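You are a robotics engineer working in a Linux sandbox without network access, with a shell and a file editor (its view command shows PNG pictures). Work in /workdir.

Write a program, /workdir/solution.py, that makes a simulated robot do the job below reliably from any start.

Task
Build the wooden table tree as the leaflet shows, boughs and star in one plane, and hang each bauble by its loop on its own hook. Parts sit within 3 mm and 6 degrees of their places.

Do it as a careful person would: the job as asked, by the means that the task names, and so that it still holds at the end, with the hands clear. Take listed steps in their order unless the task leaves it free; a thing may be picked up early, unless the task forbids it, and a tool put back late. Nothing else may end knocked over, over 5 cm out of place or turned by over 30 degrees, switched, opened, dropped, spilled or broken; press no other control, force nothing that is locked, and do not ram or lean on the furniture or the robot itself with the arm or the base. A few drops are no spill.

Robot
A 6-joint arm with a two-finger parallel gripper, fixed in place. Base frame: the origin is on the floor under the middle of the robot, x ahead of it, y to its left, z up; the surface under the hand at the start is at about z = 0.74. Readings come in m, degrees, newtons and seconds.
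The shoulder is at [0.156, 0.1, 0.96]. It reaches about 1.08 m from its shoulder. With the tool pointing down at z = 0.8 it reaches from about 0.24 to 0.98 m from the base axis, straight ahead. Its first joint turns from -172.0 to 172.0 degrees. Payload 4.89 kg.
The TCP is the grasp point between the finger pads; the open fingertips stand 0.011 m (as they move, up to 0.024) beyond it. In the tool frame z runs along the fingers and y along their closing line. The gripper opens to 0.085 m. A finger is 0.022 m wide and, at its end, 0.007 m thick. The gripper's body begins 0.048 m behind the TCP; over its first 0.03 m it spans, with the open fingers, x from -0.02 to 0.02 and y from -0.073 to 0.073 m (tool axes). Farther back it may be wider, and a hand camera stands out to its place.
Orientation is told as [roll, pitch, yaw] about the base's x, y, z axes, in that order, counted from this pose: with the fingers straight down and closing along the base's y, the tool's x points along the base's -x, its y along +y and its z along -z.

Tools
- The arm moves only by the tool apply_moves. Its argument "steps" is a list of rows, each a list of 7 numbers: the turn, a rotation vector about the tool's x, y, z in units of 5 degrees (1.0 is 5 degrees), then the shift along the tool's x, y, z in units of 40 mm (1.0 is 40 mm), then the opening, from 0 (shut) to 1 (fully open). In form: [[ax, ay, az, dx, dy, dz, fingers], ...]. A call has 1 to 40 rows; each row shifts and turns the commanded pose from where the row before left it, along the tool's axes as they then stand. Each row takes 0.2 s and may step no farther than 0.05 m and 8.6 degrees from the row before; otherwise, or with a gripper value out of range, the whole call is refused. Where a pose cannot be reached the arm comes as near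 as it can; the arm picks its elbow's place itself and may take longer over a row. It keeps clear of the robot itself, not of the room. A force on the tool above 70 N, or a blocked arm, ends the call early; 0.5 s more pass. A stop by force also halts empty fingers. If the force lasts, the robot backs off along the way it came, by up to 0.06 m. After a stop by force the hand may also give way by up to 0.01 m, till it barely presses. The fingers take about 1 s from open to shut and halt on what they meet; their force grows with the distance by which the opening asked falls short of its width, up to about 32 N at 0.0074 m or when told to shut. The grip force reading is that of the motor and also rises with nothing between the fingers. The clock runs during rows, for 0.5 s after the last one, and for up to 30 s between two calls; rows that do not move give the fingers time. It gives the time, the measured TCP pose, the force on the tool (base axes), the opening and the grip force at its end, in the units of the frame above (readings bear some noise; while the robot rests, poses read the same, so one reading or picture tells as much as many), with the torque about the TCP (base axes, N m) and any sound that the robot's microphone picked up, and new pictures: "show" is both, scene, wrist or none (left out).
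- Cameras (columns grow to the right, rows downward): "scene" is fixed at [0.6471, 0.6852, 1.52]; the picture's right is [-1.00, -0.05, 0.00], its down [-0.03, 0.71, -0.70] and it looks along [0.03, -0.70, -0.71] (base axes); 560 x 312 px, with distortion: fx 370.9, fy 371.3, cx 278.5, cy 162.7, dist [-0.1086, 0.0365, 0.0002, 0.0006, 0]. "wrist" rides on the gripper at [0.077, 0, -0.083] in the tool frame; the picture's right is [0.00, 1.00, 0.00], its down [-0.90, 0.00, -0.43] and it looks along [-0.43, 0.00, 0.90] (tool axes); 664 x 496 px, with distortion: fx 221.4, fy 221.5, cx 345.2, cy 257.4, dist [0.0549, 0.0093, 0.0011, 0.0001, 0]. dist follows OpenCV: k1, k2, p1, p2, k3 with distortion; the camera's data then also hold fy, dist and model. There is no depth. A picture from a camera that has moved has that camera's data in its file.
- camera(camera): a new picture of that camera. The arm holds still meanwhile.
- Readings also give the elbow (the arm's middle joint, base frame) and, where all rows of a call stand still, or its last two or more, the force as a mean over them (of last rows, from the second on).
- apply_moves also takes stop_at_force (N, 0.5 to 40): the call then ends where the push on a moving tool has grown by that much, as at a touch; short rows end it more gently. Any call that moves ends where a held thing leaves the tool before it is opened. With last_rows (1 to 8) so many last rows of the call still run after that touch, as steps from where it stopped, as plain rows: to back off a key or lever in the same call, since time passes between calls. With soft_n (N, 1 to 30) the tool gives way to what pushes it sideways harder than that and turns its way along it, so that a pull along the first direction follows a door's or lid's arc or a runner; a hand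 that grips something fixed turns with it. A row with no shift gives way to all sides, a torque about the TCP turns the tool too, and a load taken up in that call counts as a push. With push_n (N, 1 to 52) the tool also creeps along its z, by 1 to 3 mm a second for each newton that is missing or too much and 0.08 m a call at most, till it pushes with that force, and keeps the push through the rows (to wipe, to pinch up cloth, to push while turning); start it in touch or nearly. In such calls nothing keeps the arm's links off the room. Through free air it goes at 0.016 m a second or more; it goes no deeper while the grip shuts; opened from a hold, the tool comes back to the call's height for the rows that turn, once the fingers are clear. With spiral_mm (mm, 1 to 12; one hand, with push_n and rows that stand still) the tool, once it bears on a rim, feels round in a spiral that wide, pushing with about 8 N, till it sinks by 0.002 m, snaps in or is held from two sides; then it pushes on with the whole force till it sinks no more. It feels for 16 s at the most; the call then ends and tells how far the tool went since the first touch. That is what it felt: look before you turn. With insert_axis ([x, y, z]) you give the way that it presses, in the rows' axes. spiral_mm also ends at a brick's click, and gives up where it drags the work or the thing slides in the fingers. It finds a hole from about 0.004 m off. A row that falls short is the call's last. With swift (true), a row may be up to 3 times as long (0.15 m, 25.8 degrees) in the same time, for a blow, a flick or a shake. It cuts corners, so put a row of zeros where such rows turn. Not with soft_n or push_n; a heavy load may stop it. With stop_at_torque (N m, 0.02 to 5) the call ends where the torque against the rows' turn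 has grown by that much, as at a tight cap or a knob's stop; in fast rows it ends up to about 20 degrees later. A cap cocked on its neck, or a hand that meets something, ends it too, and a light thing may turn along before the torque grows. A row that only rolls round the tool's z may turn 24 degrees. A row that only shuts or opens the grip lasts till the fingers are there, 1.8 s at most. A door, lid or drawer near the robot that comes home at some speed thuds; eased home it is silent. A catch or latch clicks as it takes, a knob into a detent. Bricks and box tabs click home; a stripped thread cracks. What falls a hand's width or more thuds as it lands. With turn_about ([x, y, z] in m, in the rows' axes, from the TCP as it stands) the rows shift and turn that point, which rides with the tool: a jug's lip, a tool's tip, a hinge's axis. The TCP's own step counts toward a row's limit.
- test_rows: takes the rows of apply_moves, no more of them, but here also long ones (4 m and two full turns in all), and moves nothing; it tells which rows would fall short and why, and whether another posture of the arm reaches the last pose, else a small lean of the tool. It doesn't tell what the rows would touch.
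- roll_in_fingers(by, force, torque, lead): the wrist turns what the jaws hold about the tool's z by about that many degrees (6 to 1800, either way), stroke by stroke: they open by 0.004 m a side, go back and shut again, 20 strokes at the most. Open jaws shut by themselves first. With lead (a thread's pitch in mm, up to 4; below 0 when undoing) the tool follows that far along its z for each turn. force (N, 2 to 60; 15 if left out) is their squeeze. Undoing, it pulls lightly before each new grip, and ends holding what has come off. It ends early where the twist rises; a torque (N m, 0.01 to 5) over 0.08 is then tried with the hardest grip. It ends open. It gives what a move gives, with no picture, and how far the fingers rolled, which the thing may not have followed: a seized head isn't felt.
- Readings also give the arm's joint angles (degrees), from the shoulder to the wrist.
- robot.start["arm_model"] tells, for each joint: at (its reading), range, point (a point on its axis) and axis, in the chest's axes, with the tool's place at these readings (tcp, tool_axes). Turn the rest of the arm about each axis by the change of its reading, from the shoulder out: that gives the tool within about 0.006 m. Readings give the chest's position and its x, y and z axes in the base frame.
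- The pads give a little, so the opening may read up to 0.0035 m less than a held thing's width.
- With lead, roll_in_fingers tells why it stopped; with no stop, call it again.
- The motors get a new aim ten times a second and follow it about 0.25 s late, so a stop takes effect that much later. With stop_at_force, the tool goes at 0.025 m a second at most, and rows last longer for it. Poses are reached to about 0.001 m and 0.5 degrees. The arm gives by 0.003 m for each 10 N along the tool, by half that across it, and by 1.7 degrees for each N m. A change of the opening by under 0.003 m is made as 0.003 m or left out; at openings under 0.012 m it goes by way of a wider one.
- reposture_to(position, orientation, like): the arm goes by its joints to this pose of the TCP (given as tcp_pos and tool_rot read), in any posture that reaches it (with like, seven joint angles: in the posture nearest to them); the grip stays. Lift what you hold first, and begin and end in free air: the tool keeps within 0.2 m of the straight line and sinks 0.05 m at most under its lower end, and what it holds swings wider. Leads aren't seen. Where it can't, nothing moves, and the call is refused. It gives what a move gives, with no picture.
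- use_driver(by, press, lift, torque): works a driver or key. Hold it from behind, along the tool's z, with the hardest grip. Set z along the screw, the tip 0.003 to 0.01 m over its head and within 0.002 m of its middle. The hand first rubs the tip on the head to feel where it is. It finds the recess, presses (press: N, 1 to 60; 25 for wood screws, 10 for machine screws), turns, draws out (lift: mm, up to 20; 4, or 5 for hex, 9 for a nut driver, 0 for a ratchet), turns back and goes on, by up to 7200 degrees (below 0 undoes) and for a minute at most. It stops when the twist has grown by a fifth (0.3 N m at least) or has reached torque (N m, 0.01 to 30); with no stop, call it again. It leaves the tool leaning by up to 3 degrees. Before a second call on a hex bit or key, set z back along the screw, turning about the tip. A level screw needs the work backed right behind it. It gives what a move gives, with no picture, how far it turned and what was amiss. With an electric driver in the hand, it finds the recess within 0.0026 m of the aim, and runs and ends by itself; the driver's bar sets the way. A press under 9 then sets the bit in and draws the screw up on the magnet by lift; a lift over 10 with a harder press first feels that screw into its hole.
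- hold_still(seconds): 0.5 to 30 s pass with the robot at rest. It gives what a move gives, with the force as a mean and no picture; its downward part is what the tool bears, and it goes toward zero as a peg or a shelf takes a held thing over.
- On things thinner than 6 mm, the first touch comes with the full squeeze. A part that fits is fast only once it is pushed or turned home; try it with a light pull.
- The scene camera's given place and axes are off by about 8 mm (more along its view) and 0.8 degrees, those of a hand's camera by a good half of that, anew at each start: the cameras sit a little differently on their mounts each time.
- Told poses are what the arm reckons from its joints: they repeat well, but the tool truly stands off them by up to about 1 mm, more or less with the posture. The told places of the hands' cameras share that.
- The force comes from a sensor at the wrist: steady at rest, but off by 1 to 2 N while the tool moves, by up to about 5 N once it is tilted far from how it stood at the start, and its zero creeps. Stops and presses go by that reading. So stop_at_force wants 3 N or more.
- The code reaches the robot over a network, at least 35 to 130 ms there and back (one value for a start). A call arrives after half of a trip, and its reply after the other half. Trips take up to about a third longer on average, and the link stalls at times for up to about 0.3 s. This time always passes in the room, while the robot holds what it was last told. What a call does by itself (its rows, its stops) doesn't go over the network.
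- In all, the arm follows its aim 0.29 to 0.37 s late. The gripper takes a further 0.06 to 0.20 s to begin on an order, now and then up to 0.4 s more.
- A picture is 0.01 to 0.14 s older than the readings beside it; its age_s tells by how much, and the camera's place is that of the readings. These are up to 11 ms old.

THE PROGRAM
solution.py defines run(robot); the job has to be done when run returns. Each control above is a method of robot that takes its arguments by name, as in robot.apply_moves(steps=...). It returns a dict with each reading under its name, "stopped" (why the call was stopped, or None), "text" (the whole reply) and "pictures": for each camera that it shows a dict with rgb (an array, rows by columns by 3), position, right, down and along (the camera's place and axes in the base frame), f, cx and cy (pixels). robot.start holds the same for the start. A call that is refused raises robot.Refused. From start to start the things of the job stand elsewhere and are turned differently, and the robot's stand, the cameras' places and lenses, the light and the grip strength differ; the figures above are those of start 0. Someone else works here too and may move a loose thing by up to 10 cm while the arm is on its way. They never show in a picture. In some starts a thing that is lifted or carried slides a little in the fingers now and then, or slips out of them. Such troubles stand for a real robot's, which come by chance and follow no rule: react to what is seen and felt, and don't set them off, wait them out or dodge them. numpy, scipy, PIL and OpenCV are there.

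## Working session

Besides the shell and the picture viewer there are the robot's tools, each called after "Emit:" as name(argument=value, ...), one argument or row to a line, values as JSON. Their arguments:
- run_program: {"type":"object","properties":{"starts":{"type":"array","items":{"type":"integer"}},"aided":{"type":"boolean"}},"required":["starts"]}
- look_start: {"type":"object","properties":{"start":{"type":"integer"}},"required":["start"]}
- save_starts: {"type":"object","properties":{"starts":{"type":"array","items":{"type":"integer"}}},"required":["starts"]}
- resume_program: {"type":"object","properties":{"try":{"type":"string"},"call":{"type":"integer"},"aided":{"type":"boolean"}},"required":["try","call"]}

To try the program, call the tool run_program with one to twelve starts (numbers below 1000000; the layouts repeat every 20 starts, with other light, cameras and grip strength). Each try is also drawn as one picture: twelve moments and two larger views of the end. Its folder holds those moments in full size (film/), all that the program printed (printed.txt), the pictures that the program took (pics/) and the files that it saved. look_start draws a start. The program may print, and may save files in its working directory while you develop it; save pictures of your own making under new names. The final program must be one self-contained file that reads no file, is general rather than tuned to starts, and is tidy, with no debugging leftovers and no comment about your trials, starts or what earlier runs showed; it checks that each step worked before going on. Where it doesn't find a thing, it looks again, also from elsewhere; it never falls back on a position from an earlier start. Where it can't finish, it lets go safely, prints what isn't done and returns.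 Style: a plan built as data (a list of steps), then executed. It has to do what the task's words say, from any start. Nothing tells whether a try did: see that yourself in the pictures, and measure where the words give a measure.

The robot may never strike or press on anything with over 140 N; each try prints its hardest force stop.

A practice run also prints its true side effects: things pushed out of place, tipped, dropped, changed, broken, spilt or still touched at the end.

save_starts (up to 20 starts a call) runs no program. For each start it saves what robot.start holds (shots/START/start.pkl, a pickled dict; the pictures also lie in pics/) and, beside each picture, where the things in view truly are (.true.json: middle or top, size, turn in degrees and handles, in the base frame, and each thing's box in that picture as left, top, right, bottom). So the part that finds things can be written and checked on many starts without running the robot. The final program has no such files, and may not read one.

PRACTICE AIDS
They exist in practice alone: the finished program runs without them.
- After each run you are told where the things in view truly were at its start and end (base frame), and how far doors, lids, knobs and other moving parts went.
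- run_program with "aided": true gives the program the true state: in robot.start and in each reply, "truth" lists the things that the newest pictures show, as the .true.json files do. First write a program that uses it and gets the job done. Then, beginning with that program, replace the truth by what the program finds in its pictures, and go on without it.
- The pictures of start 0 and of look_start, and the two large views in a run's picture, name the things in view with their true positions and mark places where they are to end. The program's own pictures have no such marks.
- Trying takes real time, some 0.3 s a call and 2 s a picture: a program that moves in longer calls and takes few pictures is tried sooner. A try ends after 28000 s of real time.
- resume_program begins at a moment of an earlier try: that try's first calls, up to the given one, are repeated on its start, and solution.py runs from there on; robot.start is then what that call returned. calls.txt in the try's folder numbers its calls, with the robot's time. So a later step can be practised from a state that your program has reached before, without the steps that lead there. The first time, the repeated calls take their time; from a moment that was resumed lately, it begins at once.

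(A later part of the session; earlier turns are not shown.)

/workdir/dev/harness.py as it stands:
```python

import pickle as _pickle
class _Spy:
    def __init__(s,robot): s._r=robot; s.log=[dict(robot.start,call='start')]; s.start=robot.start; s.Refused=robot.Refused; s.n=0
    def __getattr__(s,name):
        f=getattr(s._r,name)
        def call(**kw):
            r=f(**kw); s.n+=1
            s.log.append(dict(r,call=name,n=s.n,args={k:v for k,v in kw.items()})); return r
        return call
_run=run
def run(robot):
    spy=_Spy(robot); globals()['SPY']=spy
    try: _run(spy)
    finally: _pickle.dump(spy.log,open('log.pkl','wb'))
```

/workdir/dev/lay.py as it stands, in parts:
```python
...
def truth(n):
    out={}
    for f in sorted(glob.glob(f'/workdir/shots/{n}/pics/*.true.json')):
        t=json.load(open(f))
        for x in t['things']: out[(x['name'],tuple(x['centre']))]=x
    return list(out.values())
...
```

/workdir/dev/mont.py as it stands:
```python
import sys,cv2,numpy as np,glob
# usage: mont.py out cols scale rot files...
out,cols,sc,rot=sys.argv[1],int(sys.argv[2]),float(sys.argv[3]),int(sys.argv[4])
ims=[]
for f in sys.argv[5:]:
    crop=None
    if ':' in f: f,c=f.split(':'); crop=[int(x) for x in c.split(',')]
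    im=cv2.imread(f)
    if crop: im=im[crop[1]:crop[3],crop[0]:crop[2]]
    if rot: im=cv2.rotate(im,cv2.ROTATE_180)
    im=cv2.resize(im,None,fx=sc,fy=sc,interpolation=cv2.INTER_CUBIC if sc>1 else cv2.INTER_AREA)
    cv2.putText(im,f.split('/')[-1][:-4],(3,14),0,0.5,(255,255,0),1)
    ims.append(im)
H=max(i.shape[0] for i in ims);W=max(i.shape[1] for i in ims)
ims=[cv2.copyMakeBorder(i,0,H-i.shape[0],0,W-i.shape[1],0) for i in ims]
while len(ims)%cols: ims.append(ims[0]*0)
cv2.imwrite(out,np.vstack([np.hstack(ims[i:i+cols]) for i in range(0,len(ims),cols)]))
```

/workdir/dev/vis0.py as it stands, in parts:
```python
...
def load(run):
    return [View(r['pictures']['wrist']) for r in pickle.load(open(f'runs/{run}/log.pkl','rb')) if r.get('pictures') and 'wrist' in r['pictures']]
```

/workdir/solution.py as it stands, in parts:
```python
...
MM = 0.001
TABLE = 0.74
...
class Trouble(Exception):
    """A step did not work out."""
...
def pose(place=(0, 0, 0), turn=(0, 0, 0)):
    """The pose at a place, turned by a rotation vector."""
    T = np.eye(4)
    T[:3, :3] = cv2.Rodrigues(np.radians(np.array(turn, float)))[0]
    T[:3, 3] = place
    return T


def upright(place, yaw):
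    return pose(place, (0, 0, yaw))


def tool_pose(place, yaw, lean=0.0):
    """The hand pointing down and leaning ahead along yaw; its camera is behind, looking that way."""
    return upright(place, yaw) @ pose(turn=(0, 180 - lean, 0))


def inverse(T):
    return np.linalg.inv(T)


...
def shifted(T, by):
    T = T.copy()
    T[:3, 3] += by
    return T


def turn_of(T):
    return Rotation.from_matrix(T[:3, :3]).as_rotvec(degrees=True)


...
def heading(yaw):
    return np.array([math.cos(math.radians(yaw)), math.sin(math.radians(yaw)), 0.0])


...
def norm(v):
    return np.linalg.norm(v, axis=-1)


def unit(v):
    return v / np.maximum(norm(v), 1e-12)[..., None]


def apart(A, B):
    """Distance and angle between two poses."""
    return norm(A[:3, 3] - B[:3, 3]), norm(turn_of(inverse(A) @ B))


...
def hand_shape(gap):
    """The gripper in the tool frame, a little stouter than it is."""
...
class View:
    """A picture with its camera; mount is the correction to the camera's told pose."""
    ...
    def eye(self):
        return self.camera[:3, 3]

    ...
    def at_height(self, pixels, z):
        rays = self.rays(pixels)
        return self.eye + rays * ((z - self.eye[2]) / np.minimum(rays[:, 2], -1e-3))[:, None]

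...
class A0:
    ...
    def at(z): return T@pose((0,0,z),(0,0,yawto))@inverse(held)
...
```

View /workdir/v/a.png

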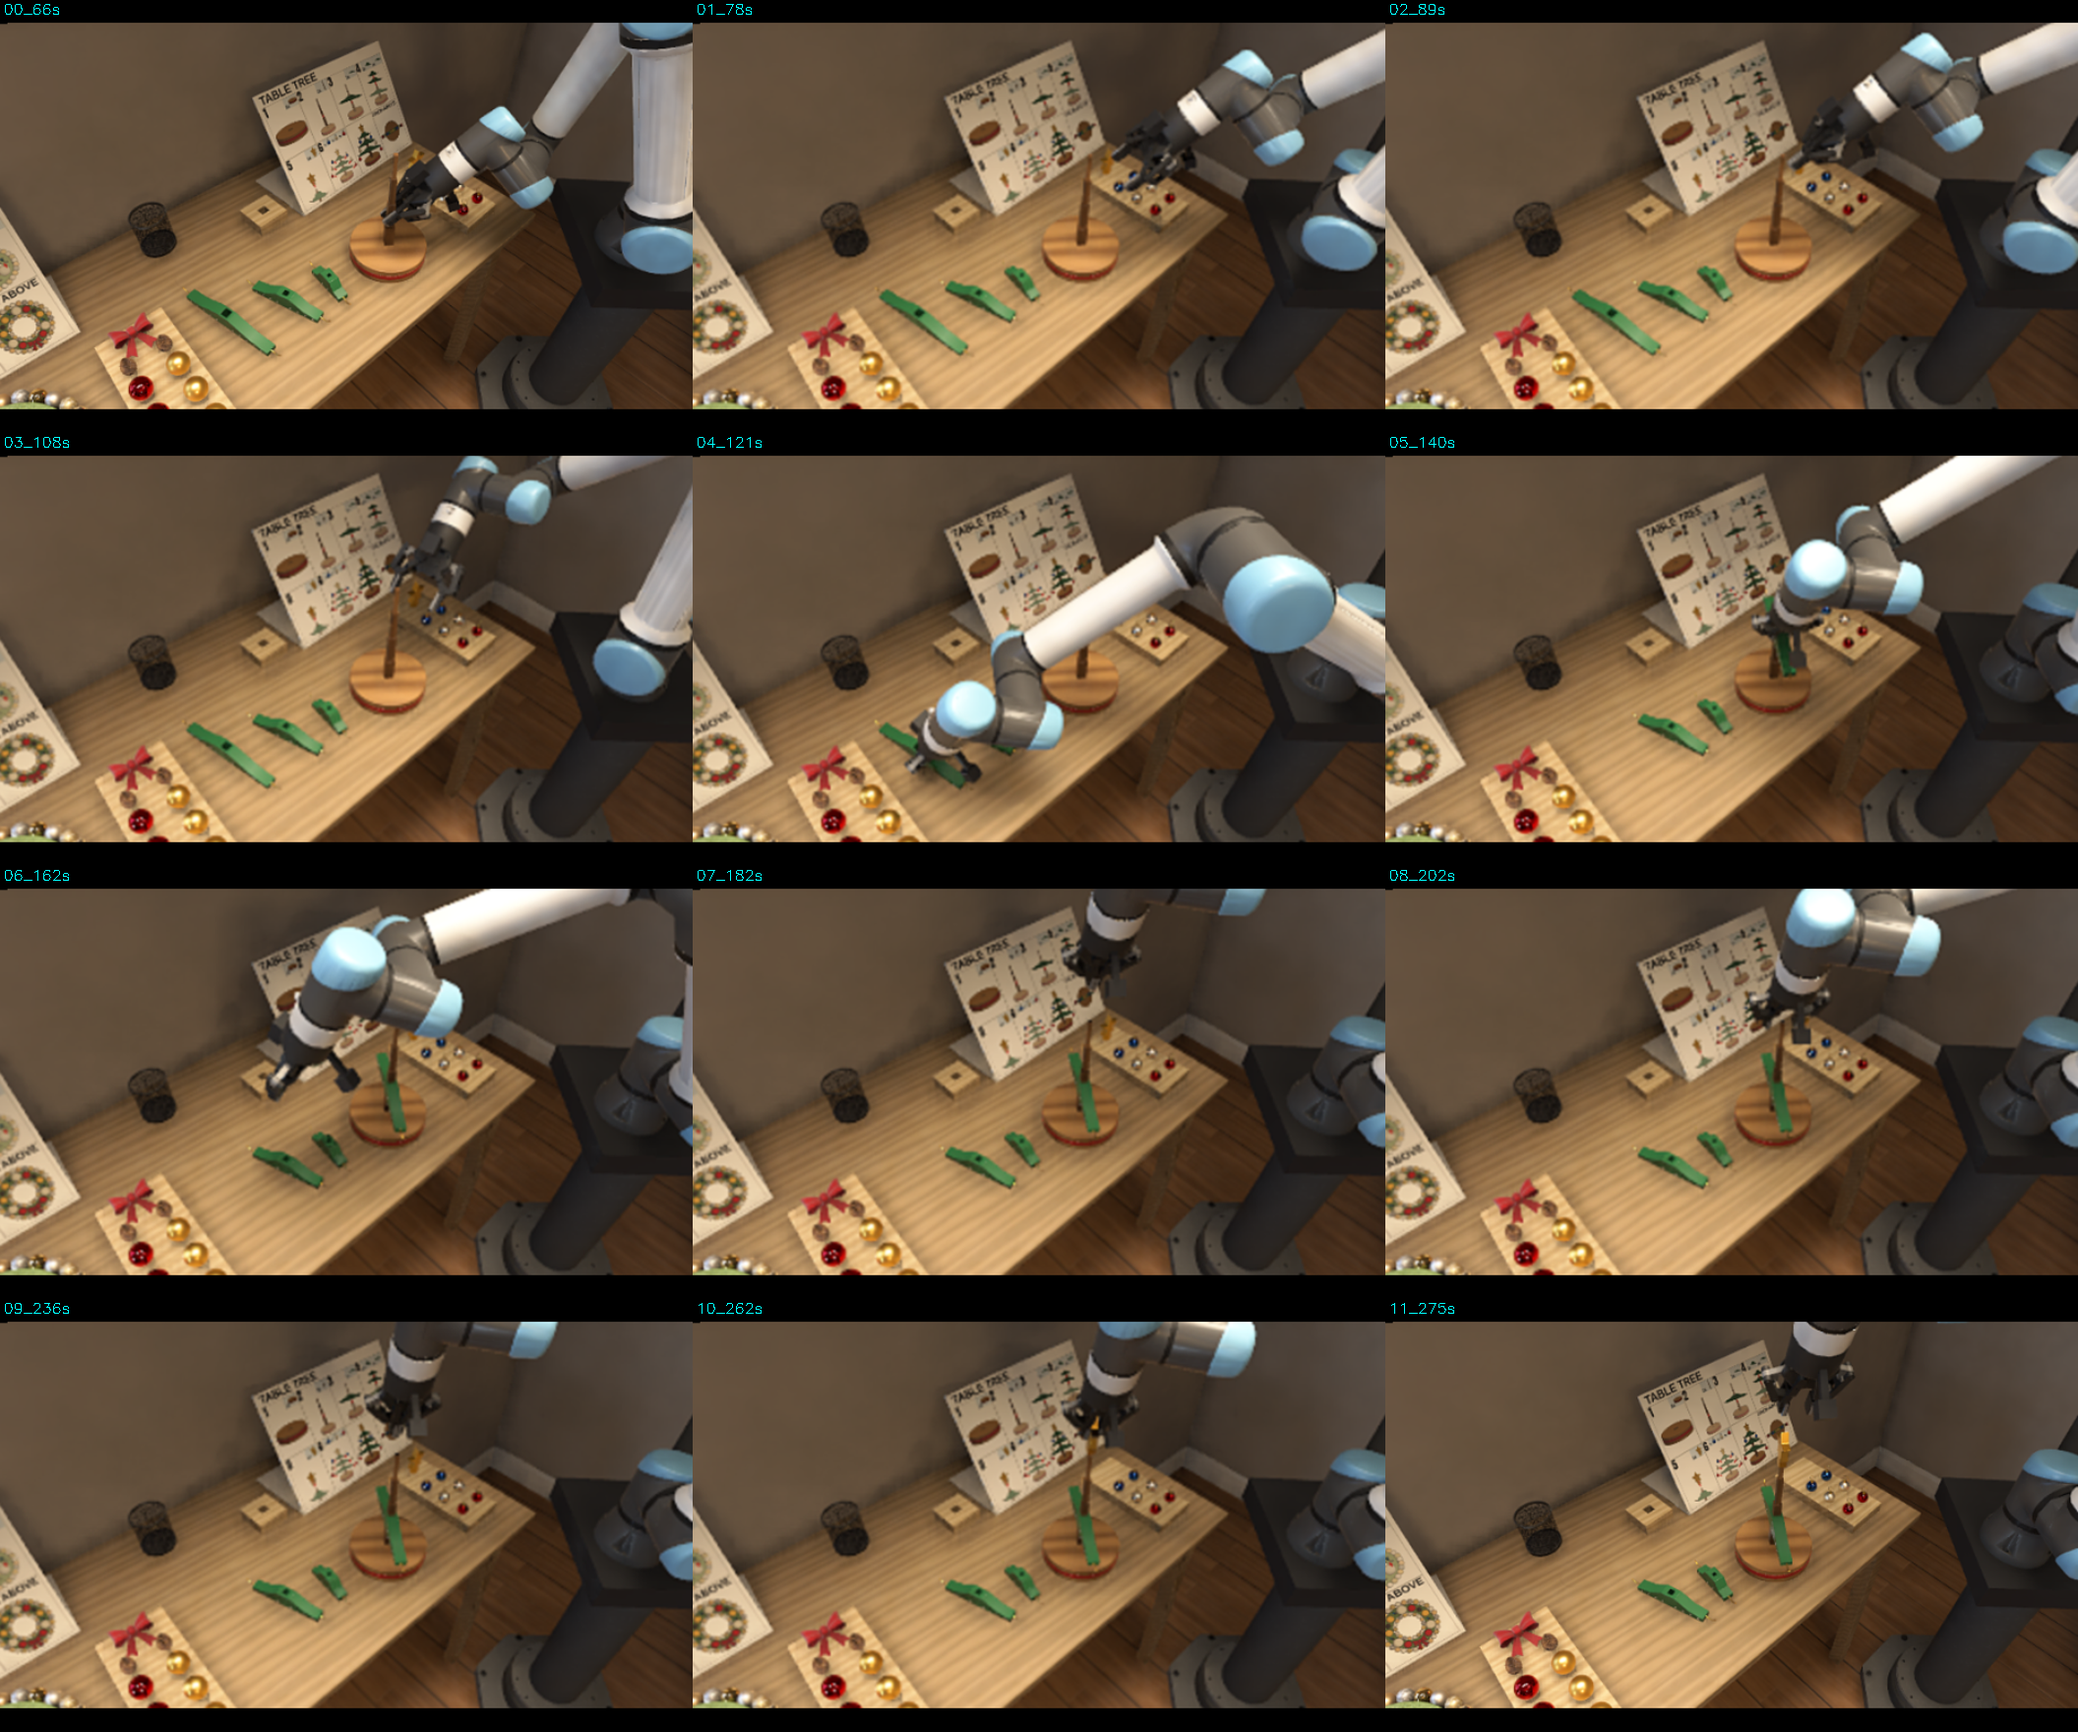

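```bash
cd /workdir
cat > src/e_room.py <<'E'


# ---------------------------------------------------------------- where the arm can go

SHOULDER = np.array([0.06, 0.0, 0.96])  # on the first joint's axis
UPPER_ARM, FOREARM, SIDE_STEP, WRIST_LINK, HAND_LENGTH = 0.425, 0.392, 0.134, 0.1, 0.242
JOINT_LOW = np.array([-165, -90, 14, -60, 25, -168])
JOINT_HIGH = np.array([165, 108, 152, 266, 155, 168])
LINK_SIZES = np.array([(62, 62, 260), (52, 60, 52), (52, 52, 70)]) * MM
ROOMY = 0.06  # gaps wider than this are not worked out


def posture(poses):
    """For each tool pose: the joint angles, and the poses of the forearm and the two wrist housings."""
    x, y, z, place = np.moveaxis(poses[:, :3], 2, 0)
    wrist = place - HAND_LENGTH * z - SHOULDER
    swing = np.arctan2(wrist[:, 1], wrist[:, 0]) - np.arcsin(np.minimum(SIDE_STEP / norm(wrist[:, :2]), 1))
    out = np.c_[np.cos(swing), np.sin(swing), 0 * swing]
    side = np.cross(Z, out)
    link = unit(np.cross(z, side))
    end = wrist - WRIST_LINK * link - SIDE_STEP * side
    bend = np.arccos(np.clip((norm(end) ** 2 - UPPER_ARM ** 2 - FOREARM ** 2) / (2 * UPPER_ARM * FOREARM), -1, 1))
    lift = (np.arctan2(np.sum(end * out, 1), end[:, 2])
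            - np.arctan2(FOREARM * np.sin(bend), UPPER_ARM + FOREARM * np.cos(bend)))
    elbow = UPPER_ARM * (np.sin(lift)[:, None] * out + np.cos(lift)[:, None] * Z)
    joints = np.c_[swing, lift, bend, lift + bend - np.arctan2(-link[:, 2], np.sum(link * out, 1)),
                   np.arccos(np.sum(z * side, 1)), np.arctan2(np.sum(y * link, 1), -np.sum(x * link, 1))]
    links = np.tile(np.eye(4), (len(poses), 3, 1, 1))
    for i, (middle, along) in enumerate((((elbow + end) / 2, unit(end - elbow)),
                                         (end + 0.09 * side, link), (end + SIDE_STEP * side, link))):
        links[:, i, :3] = np.stack([np.cross(side, along), side, along, SHOULDER + middle], 2)
    return np.degrees(joints), links


def separation(A, a, B, b):
    """A lower bound for the gaps between pairs of boxes with these poses and half sizes."""
    u, v = A[:, :3, :3], B[:, :3, :3]
    rows_u, rows_v = u.swapaxes(1, 2), v.swapaxes(1, 2)
    crossed = np.cross(rows_u[:, :, None], rows_v[:, None]).reshape(-1, 9, 3)
    axes = np.concatenate([rows_u, rows_v, unit(crossed)], 1)
    between_middles = np.abs(axes @ (A - B)[:, :3, 3:])
    return (between_middles - np.abs(axes @ u) @ a[..., None] - np.abs(axes @ v) @ b[..., None]).max((1, 2))


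class Room:
    """Tells how near the arm, the hand and its load come to a list of (shape, pose) pairs."""

    def __init__(self, things):
        self.boxes = np.array([T @ box for shape, T in things for box, _ in shape.bulk])
        self.sizes = np.array([size for shape, _ in things for _, size in shape.bulk])

    def gaps(self, poses, gap, load=None):
        """The narrowest gap at each tool pose; below zero where the arm cannot take it."""
        poses = np.array(poses)
        joints, links = posture(poses)
        bulk = hand_shape(round(gap, 3)).bulk + ([(load[1] @ box, size) for box, size in load[0].bulk] if load else [])
        boxes = np.concatenate([links, poses[:, None] @ np.array([box for box, _ in bulk])], 1)
        sizes = np.r_[LINK_SIZES, [size for _, size in bulk]]
        offsets = np.einsum("pmoi,oij->pmoj", boxes[:, :, None, :3, 3] - self.boxes[:, :3, 3], self.boxes[:, :3, :3])
        rough = norm(np.maximum(np.abs(offsets) - self.sizes, 0)) - norm(sizes)[:, None]
        p, m, o = np.nonzero(rough < ROOMY)
        gaps = np.full(len(poses), ROOMY)
        np.minimum.at(gaps, p, separation(boxes[p, m], sizes[m], self.boxes[o], self.sizes[o]))
        gaps[np.any((joints < JOINT_LOW) | (joints > JOINT_HIGH), 1)] = -1
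        return gaps


def line(A, B, stride=0.02, turn=6.0):
    """Poses from A straight to B, turning the way round that the wrist allows."""
    joints, _ = posture(np.array([A, B]))
    swivel = np.diff(joints[:, 0] - joints[:, 5])[0]
    distance, angle = apart(A, B)
    swivel *= angle > 45 or abs(swivel) > 180
    rest = turn_of(B @ inverse(A) @ upright((0, 0, 0), 0) if not swivel else upright((0, 0, 0), -swivel) @ B @ inverse(A))
    count = max(1, math.ceil(max(distance / stride, (abs(swivel) + norm(rest)) / turn)))
    shares = np.arange(1, count + 1)[:, None] / count
    poses = np.tile(A, (count, 1, 1))
    turns = Rotation.from_rotvec(shares * swivel * Z, degrees=True) * Rotation.from_rotvec(shares * rest, degrees=True)
    poses[:, :3, :3] = turns.as_matrix() @ A[:3, :3]
    poses[:, :3, 3] += shares * (B - A)[:3, 3]
    return poses


def path(*stops, stride=0.02):
    return np.concatenate([stops[:1]] + [line(A, B, stride) for A, B in zip(stops, stops[1:])])
E
sed -i 's/    rest = turn_of(B @ inverse(A) @ upright((0, 0, 0), 0) if not swivel else upright((0, 0, 0), -swivel) @ B @ inverse(A))/    rest = turn_of(upright((0, 0, 0), -swivel) @ B @ inverse(A))/' src/e_room.py
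cat > src/f_arm.py <<'E'


# ---------------------------------------------------------------- moving

FULLY_OPEN = 0.085


class Arm:
    """The robot's calls, in terms of poses."""

    def __init__(self, robot):
        self.robot, self.mount, self.opening = robot, np.eye(4), FULLY_OPEN
        self.read(robot.start)

    def read(self, reply):
        self.reply, self.gap, self.stopped = reply, reply["finger_gap"], reply["stopped"]
        self.pose = pose(reply["tcp_pos"])
        turn = Rotation.from_euler("xyz", reply["tool_rot"], degrees=True)
        self.pose[:3, :3] = turn.as_matrix() @ np.diag([-1.0, 1.0, -1.0])

    def move(self, *stops, stride=0.04, rest=0, show=None, **options):
        """Goes straight from stop to stop, then rests for some rows; tells whether nothing stopped it."""
        poses = [self.pose]
        for stop in stops:
            poses += [poses[-1]] * (len(poses) > 1) + list(line(poses[-1], stop, stride, turn=8.0))
        poses += [poses[-1]] * rest
        steps = [inverse(A) @ B for A, B in zip(poses, poses[1:])]
        rows = [[*(turn_of(step) / 5).tolist(), *(step[:3, 3] / 0.04).tolist(), self.opening / FULLY_OPEN]
                for step in steps]
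        for first in range(0, len(rows), 40):
            if show and first + 40 >= len(rows):
                options["show"] = show
            self.read(self.robot.apply_moves(steps=rows[first:first + 40], **options))
            if self.stopped:
                return False
        return True

    def look(self, *stops, stride=0.04):
        if not self.move(*stops, stride=stride, rest=3, show="wrist"):
            raise Trouble(self.stopped)
        return View(self.reply["pictures"]["wrist"], self.mount, self.pose, self.gap)

    def fingers(self, opening):
        self.opening = opening
        self.move(rest=2)
E
cat > dev/x4.py <<'E'
def run(robot):
    a=Arm(robot); sc=View(robot.start['pictures']['scene']); aim=sc.at_height([sc.middle],TABLE)[0]-SHOULDER
    az=math.degrees(math.atan2(aim[1],aim[0])); at=lambda p,z:np.r_[p[:2],z]
    a.opening=0.05
    a.look(shifted(a.pose,Z*(1.15-a.pose[2,3])),tool_pose(at(SHOULDER+0.47*heading(az),1.15),az,10))
    T={}
    def note():
        for t in a.reply['truth']: T[t['name']]=t
    note()
    F=np.array(T['round tree foot']['centre']); az=math.degrees(math.atan2(F[1],F[0]-0.06)); e,n=heading(az),heading(az+90)
    for o,s,z,yaw,lean in ((-0.03,-0.14,1.10,-50,10),(-0.08,0,1.12,25,25),(0.03,0.18,1.12,-30,15)):
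        a.look(tool_pose(at(F+o*e+s*n,z),az+yaw,lean)); note()
    L=T['tree leaflet']; C=np.array(L['centre']); y=L['yaw']+90
    if heading(y)@(C-F)<0: y+=180
    e,n=heading(y),heading(y+90); C=C-0.03*e
    for o,s,z,yaw,lean in ((-0.10,0.13,1.08,0,0),(-0.10,-0.13,1.08,0,0),(-0.10,-0.12,1.07,65,20),(-0.14,0,1.07,0,30),(-0.10,0.12,1.07,-65,20),(-0.07,0,1.09,100,-10),(-0.07,0,1.09,-90,-10)):
        G=tool_pose(at(C+o*e+s*n,z),y+yaw,lean); j=posture(path(a.pose,G))[0]
        if np.any((j<JOINT_LOW)|(j>JOINT_HIGH)): print('skip',yaw,j[-1].round()); continue
        a.look(G); note()
    print(len(T),a.reply['time'])
E
cat > dev/xb.sh <<'E'
#!/bin/bash
cd /workdir; cat src/*.py dev/$1 dev/harness.py > solution.py
E
dev/xb.sh x4.py; python3 -c "
exec(open('solution.py').read())
A=tool_pose((.5,0,1.1),-140,20);B=tool_pose((.5,.2,1.1),140,30)
p=path(A,B);print(len(p),apart(p[-1],B),posture(p)[0][::8].round())"
```

```text
51 (np.float64(0.0), np.float64(6.7806934262263595e-15)) [[  -9.    0.   95.   82.  105.  132.]
 [  -2.   -6.  104.   97.  112.   94.]
 [   1.  -14.  115.  116.  108.   49.]
 [  -5.  -20.  122.  127.   90.    1.]
 [ -12.  -20.  121.  118.   70.  -48.]
 [ -12.  -11.  109.   96.   62.  -97.]
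 [  -4.    3.   92.   74.   69. -137.]]
```

Emit:
run_program(
  starts=[0,1,3,4],
  aided=true,
)

```text
start 0: the program ran to its end; ended at 40 s after 11 calls; force stops 0; side effects: none; picture: runs/007_start0/film.png
truly, at the start (base frame, m): round tree foot middle [0.592, 0.003, 0.758], turned 9.0 degrees; stepped tree trunk middle [0.887, -0.088, 0.878], turned -131.0 degrees; tree star middle [0.521, -0.253, 0.802], turned -133.0 degrees; long fir bough middle [0.908, 0.205, 0.757], turned 148.0 degrees; looped red bauble middle [0.413, -0.109, 0.785], turned -133.0 degrees; looped red bauble middle [0.372, -0.153, 0.785], turned -133.0 degrees; medium fir bough middle [0.799, 0.151, 0.757], turned -26.0 degrees; looped silver bauble middle [0.454, -0.148, 0.785], turned -133.0 degrees; looped silver bauble middle [0.413, -0.192, 0.785], turned -133.0 degrees; short fir bough middle [0.716, 0.101, 0.757], turned -49.0 degrees; looped blue bauble middle [0.495, -0.187, 0.785], turned -133.0 degrees; looped blue bauble middle [0.453, -0.23, 0.785], turned -133.0 degrees; dimpled bauble board middle [0.454, -0.19, 0.753], turned -133.0 degrees; tree leaflet middle [0.724, -0.321, 0.873], turned -131.0 degrees
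truly, at the end (base frame, m): round tree foot middle [0.592, 0.003, 0.758], turned 9.0 degrees; stepped tree trunk middle [0.887, -0.088, 0.878], turned -131.0 degrees; tree star middle [0.521, -0.253, 0.802], turned -133.0 degrees; long fir bough middle [0.908, 0.205, 0.757], turned 148.0 degrees; looped red bauble middle [0.413, -0.109, 0.785], turned -133.0 degrees; looped red bauble middle [0.372, -0.153, 0.785], turned -133.0 degrees; medium fir bough middle [0.799, 0.151, 0.757], turned -26.0 degrees; looped silver bauble middle [0.454, -0.148, 0.785], turned -133.0 degrees; looped silver bauble middle [0.413, -0.192, 0.785], turned -133.0 degrees; short fir bough middle [0.716, 0.101, 0.757], turned -49.0 degrees; looped blue bauble middle [0.495, -0.187, 0.785], turned -133.0 degrees; looped blue bauble middle [0.453, -0.23, 0.785], turned -133.0 degrees; tree leaflet middle [0.724, -0.321, 0.873], turned -131.0 degrees; dimpled bauble board middle [0.454, -0.19, 0.753], turned -133.0 degrees; trunk holder block middle [0.887, -0.088, 0.755], turned -131.0 degrees
12 40.4

start 1: the program ran to its end; ended at 41 s after 11 calls; force stops 0; side effects: none; picture: runs/007_start1/film.png
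truly, at the start (base frame, m): round tree foot middle [0.526, 0.037, 0.758], turned -34.0 degrees; stepped tree trunk middle [0.888, 0.033, 0.878], turned -116.0 degrees; tree star middle [0.475, -0.221, 0.802], turned -138.0 degrees; long fir bough middle [0.888, 0.288, 0.757], turned -69.0 degrees; looped red bauble middle [0.378, -0.07, 0.785], turned -138.0 degrees; looped red bauble middle [0.333, -0.11, 0.785], turned -138.0 degrees; medium fir bough middle [0.807, 0.21, 0.757], turned -48.0 degrees; looped silver bauble middle [0.415, -0.111, 0.785], turned -138.0 degrees; looped silver bauble middle [0.371, -0.152, 0.785], turned -138.0 degrees; short fir bough middle [0.694, 0.175, 0.757], turned -84.0 degrees; looped blue bauble middle [0.453, -0.153, 0.785], turned -138.0 degrees; looped blue bauble middle [0.409, -0.193, 0.785], turned -138.0 degrees; tree leaflet middle [0.759, -0.269, 0.873], turned -144.0 degrees; dimpled bauble board middle [0.413, -0.153, 0.753], turned -138.0 degrees; trunk holder block middle [0.888, 0.033, 0.755], turned -116.0 degrees
truly, at the end (base frame, m): round tree foot middle [0.526, 0.037, 0.758], turned -34.0 degrees; stepped tree trunk middle [0.888, 0.033, 0.878], turned -116.0 degrees; tree star middle [0.475, -0.221, 0.802], turned -138.0 degrees; long fir bough middle [0.888, 0.288, 0.757], turned -69.0 degrees; looped red bauble middle [0.378, -0.07, 0.785], turned -138.0 degrees; looped red bauble middle [0.333, -0.11, 0.785], turned -138.0 degrees; medium fir bough middle [0.807, 0.21, 0.757], turned -48.0 degrees; looped silver bauble middle [0.415, -0.111, 0.785], turned -138.0 degrees; looped silver bauble middle [0.371, -0.152, 0.785], turned -138.0 degrees; short fir bough middle [0.694, 0.175, 0.757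], turned -84.0 degrees; looped blue bauble middle [0.453, -0.153, 0.785], turned -138.0 degrees; looped blue bauble middle [0.409, -0.193, 0.785], turned -138.0 degrees; tree leaflet middle [0.759, -0.269, 0.873], turned -144.0 degrees; trunk holder block middle [0.888, 0.033, 0.755], turned -116.0 degrees; dimpled bauble board middle [0.413, -0.153, 0.753], turned -138.0 degrees
12 41.1

start 3: the program ran to its end; ended at 40 s after 11 calls; force stops 0; side effects: none; picture: runs/007_start3/film.png
truly, at the start (base frame, m): round tree foot middle [0.73, -0.077, 0.758], turned 106.0 degrees; stepped tree trunk middle [0.938, 0.016, 0.878], turned -138.0 degrees; tree star middle [0.569, -0.226, 0.802], turned -121.0 degrees; long fir bough middle [0.993, 0.19, 0.757], turned 107.0 degrees; looped red bauble middle [0.432, -0.111, 0.785], turned -121.0 degrees; looped red bauble middle [0.402, -0.162, 0.785], turned -121.0 degrees; medium fir bough middle [0.807, 0.197, 0.757], turned -50.0 degrees; looped silver bauble middle [0.48, -0.139, 0.785], turned -121.0 degrees; looped silver bauble middle [0.45, -0.191, 0.785], turned -121.0 degrees; short fir bough middle [0.627, 0.098, 0.757], turned 60.0 degrees; looped blue bauble middle [0.529, -0.167, 0.785], turned -121.0 degrees; looped blue bauble middle [0.498, -0.219, 0.785], turned -121.0 degrees; dimpled bauble board middle [0.49, -0.18, 0.753], turned -121.0 degrees
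truly, at the end (base frame, m): round tree foot middle [0.73, -0.077, 0.758], turned 106.0 degrees; stepped tree trunk middle [0.938, 0.016, 0.878], turned -138.0 degrees; tree star middle [0.569, -0.226, 0.802], turned -121.0 degrees; long fir bough middle [0.993, 0.19, 0.757], turned 107.0 degrees; looped red bauble middle [0.432, -0.111, 0.785], turned -121.0 degrees; looped red bauble middle [0.402, -0.162, 0.785], turned -121.0 degrees; medium fir bough middle [0.807, 0.197, 0.757], turned -50.0 degrees; looped silver bauble middle [0.48, -0.139, 0.785], turned -121.0 degrees; looped silver bauble middle [0.45, -0.191, 0.785], turned -121.0 degrees; short fir bough middle [0.627, 0.098, 0.757], turned 60.0 degrees; looped blue bauble middle [0.529, -0.167, 0.785], turned -121.0 degrees; looped blue bauble middle [0.498, -0.219, 0.785], turned -121.0 degrees; tree leaflet middle [0.869, -0.275, 0.873], turned -135.0 degrees; trunk holder block middle [0.938, 0.016, 0.755], turned -138.0 degrees
13 40.0

start 4: the program ran to its end; ended at 41 s after 11 calls; force stops 0; side effects: none; picture: runs/007_start4/film.png
truly, at the start (base frame, m): round tree foot middle [0.578, -0.181, 0.758], turned -24.0 degrees; stepped tree trunk middle [0.857, -0.097, 0.878], turned -136.0 degrees; tree star middle [0.509, -0.408, 0.802], turned -130.0 degrees; long fir bough middle [0.783, 0.116, 0.757], turned 138.0 degrees; looped red bauble middle [0.392, -0.272, 0.785], turned -130.0 degrees; looped red bauble middle [0.354, -0.318, 0.785], turned -130.0 degrees; medium fir bough middle [0.705, 0.085, 0.757], turned -63.0 degrees; looped silver bauble middle [0.435, -0.308, 0.785], turned -130.0 degrees; looped silver bauble middle [0.397, -0.354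, 0.785], turned -130.0 degrees; short fir bough middle [0.664, -0.001, 0.757], turned -40.0 degrees; looped blue bauble middle [0.478, -0.343, 0.785], turned -130.0 degrees; looped blue bauble middle [0.44, -0.39, 0.785], turned -130.0 degrees; dimpled bauble board middle [0.438, -0.349, 0.753], turned -130.0 degrees; tree leaflet middle [0.761, -0.397, 0.873], turned -135.0 degrees
truly, at the end (base frame, m): round tree foot middle [0.578, -0.181, 0.758], turned -24.0 degrees; stepped tree trunk middle [0.857, -0.097, 0.878], turned -136.0 degrees; tree star middle [0.509, -0.408, 0.802], turned -130.0 degrees; long fir bough middle [0.783, 0.116, 0.757], turned 138.0 degrees; looped red bauble middle [0.392, -0.272, 0.785], turned -130.0 degrees; looped red bauble middle [0.354, -0.318, 0.785], turned -130.0 degrees; medium fir bough middle [0.705, 0.085, 0.757], turned -63.0 degrees; looped silver bauble middle [0.435, -0.308, 0.785], turned -130.0 degrees; looped silver bauble middle [0.397, -0.354, 0.785], turned -130.0 degrees; short fir bough middle [0.664, -0.001, 0.757], turned -40.0 degrees; looped blue bauble middle [0.478, -0.343, 0.785], turned -130.0 degrees; looped blue bauble middle [0.44, -0.39, 0.785], turned -130.0 degrees; tree leaflet middle [0.761, -0.397, 0.873], turned -135.0 degrees; dimpled bauble board middle [0.438, -0.349, 0.753], turned -130.0 degrees; trunk holder block middle [0.857, -0.097, 0.755], turned -136.0 degrees
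12 40.6
```

```bash
cd /workdir; cp -r runs/007_start0/printed.txt /dev/null; python3 dev/mont.py v/a.png 4 0.7 0 runs/007_start4/pics/*wrist.png; ls runs/007_start4/pics | head -50 | tr '\n' ' '
```

```text
000_scene.json 000_scene.png 000_wrist.json 000_wrist.png 001_wrist.json 001_wrist.png 002_wrist.json 002_wrist.png 004_wrist.json 004_wrist.png 005_wrist.json 005_wrist.png 007_wrist.json 007_wrist.png 008_wrist.json 008_wrist.png 010_wrist.json 010_wrist.png 011_wrist.json 011_wrist.png 013_wrist.json 013_wrist.png 014_wrist.json 014_wrist.png 016_wrist.json 016_wrist.png 
```

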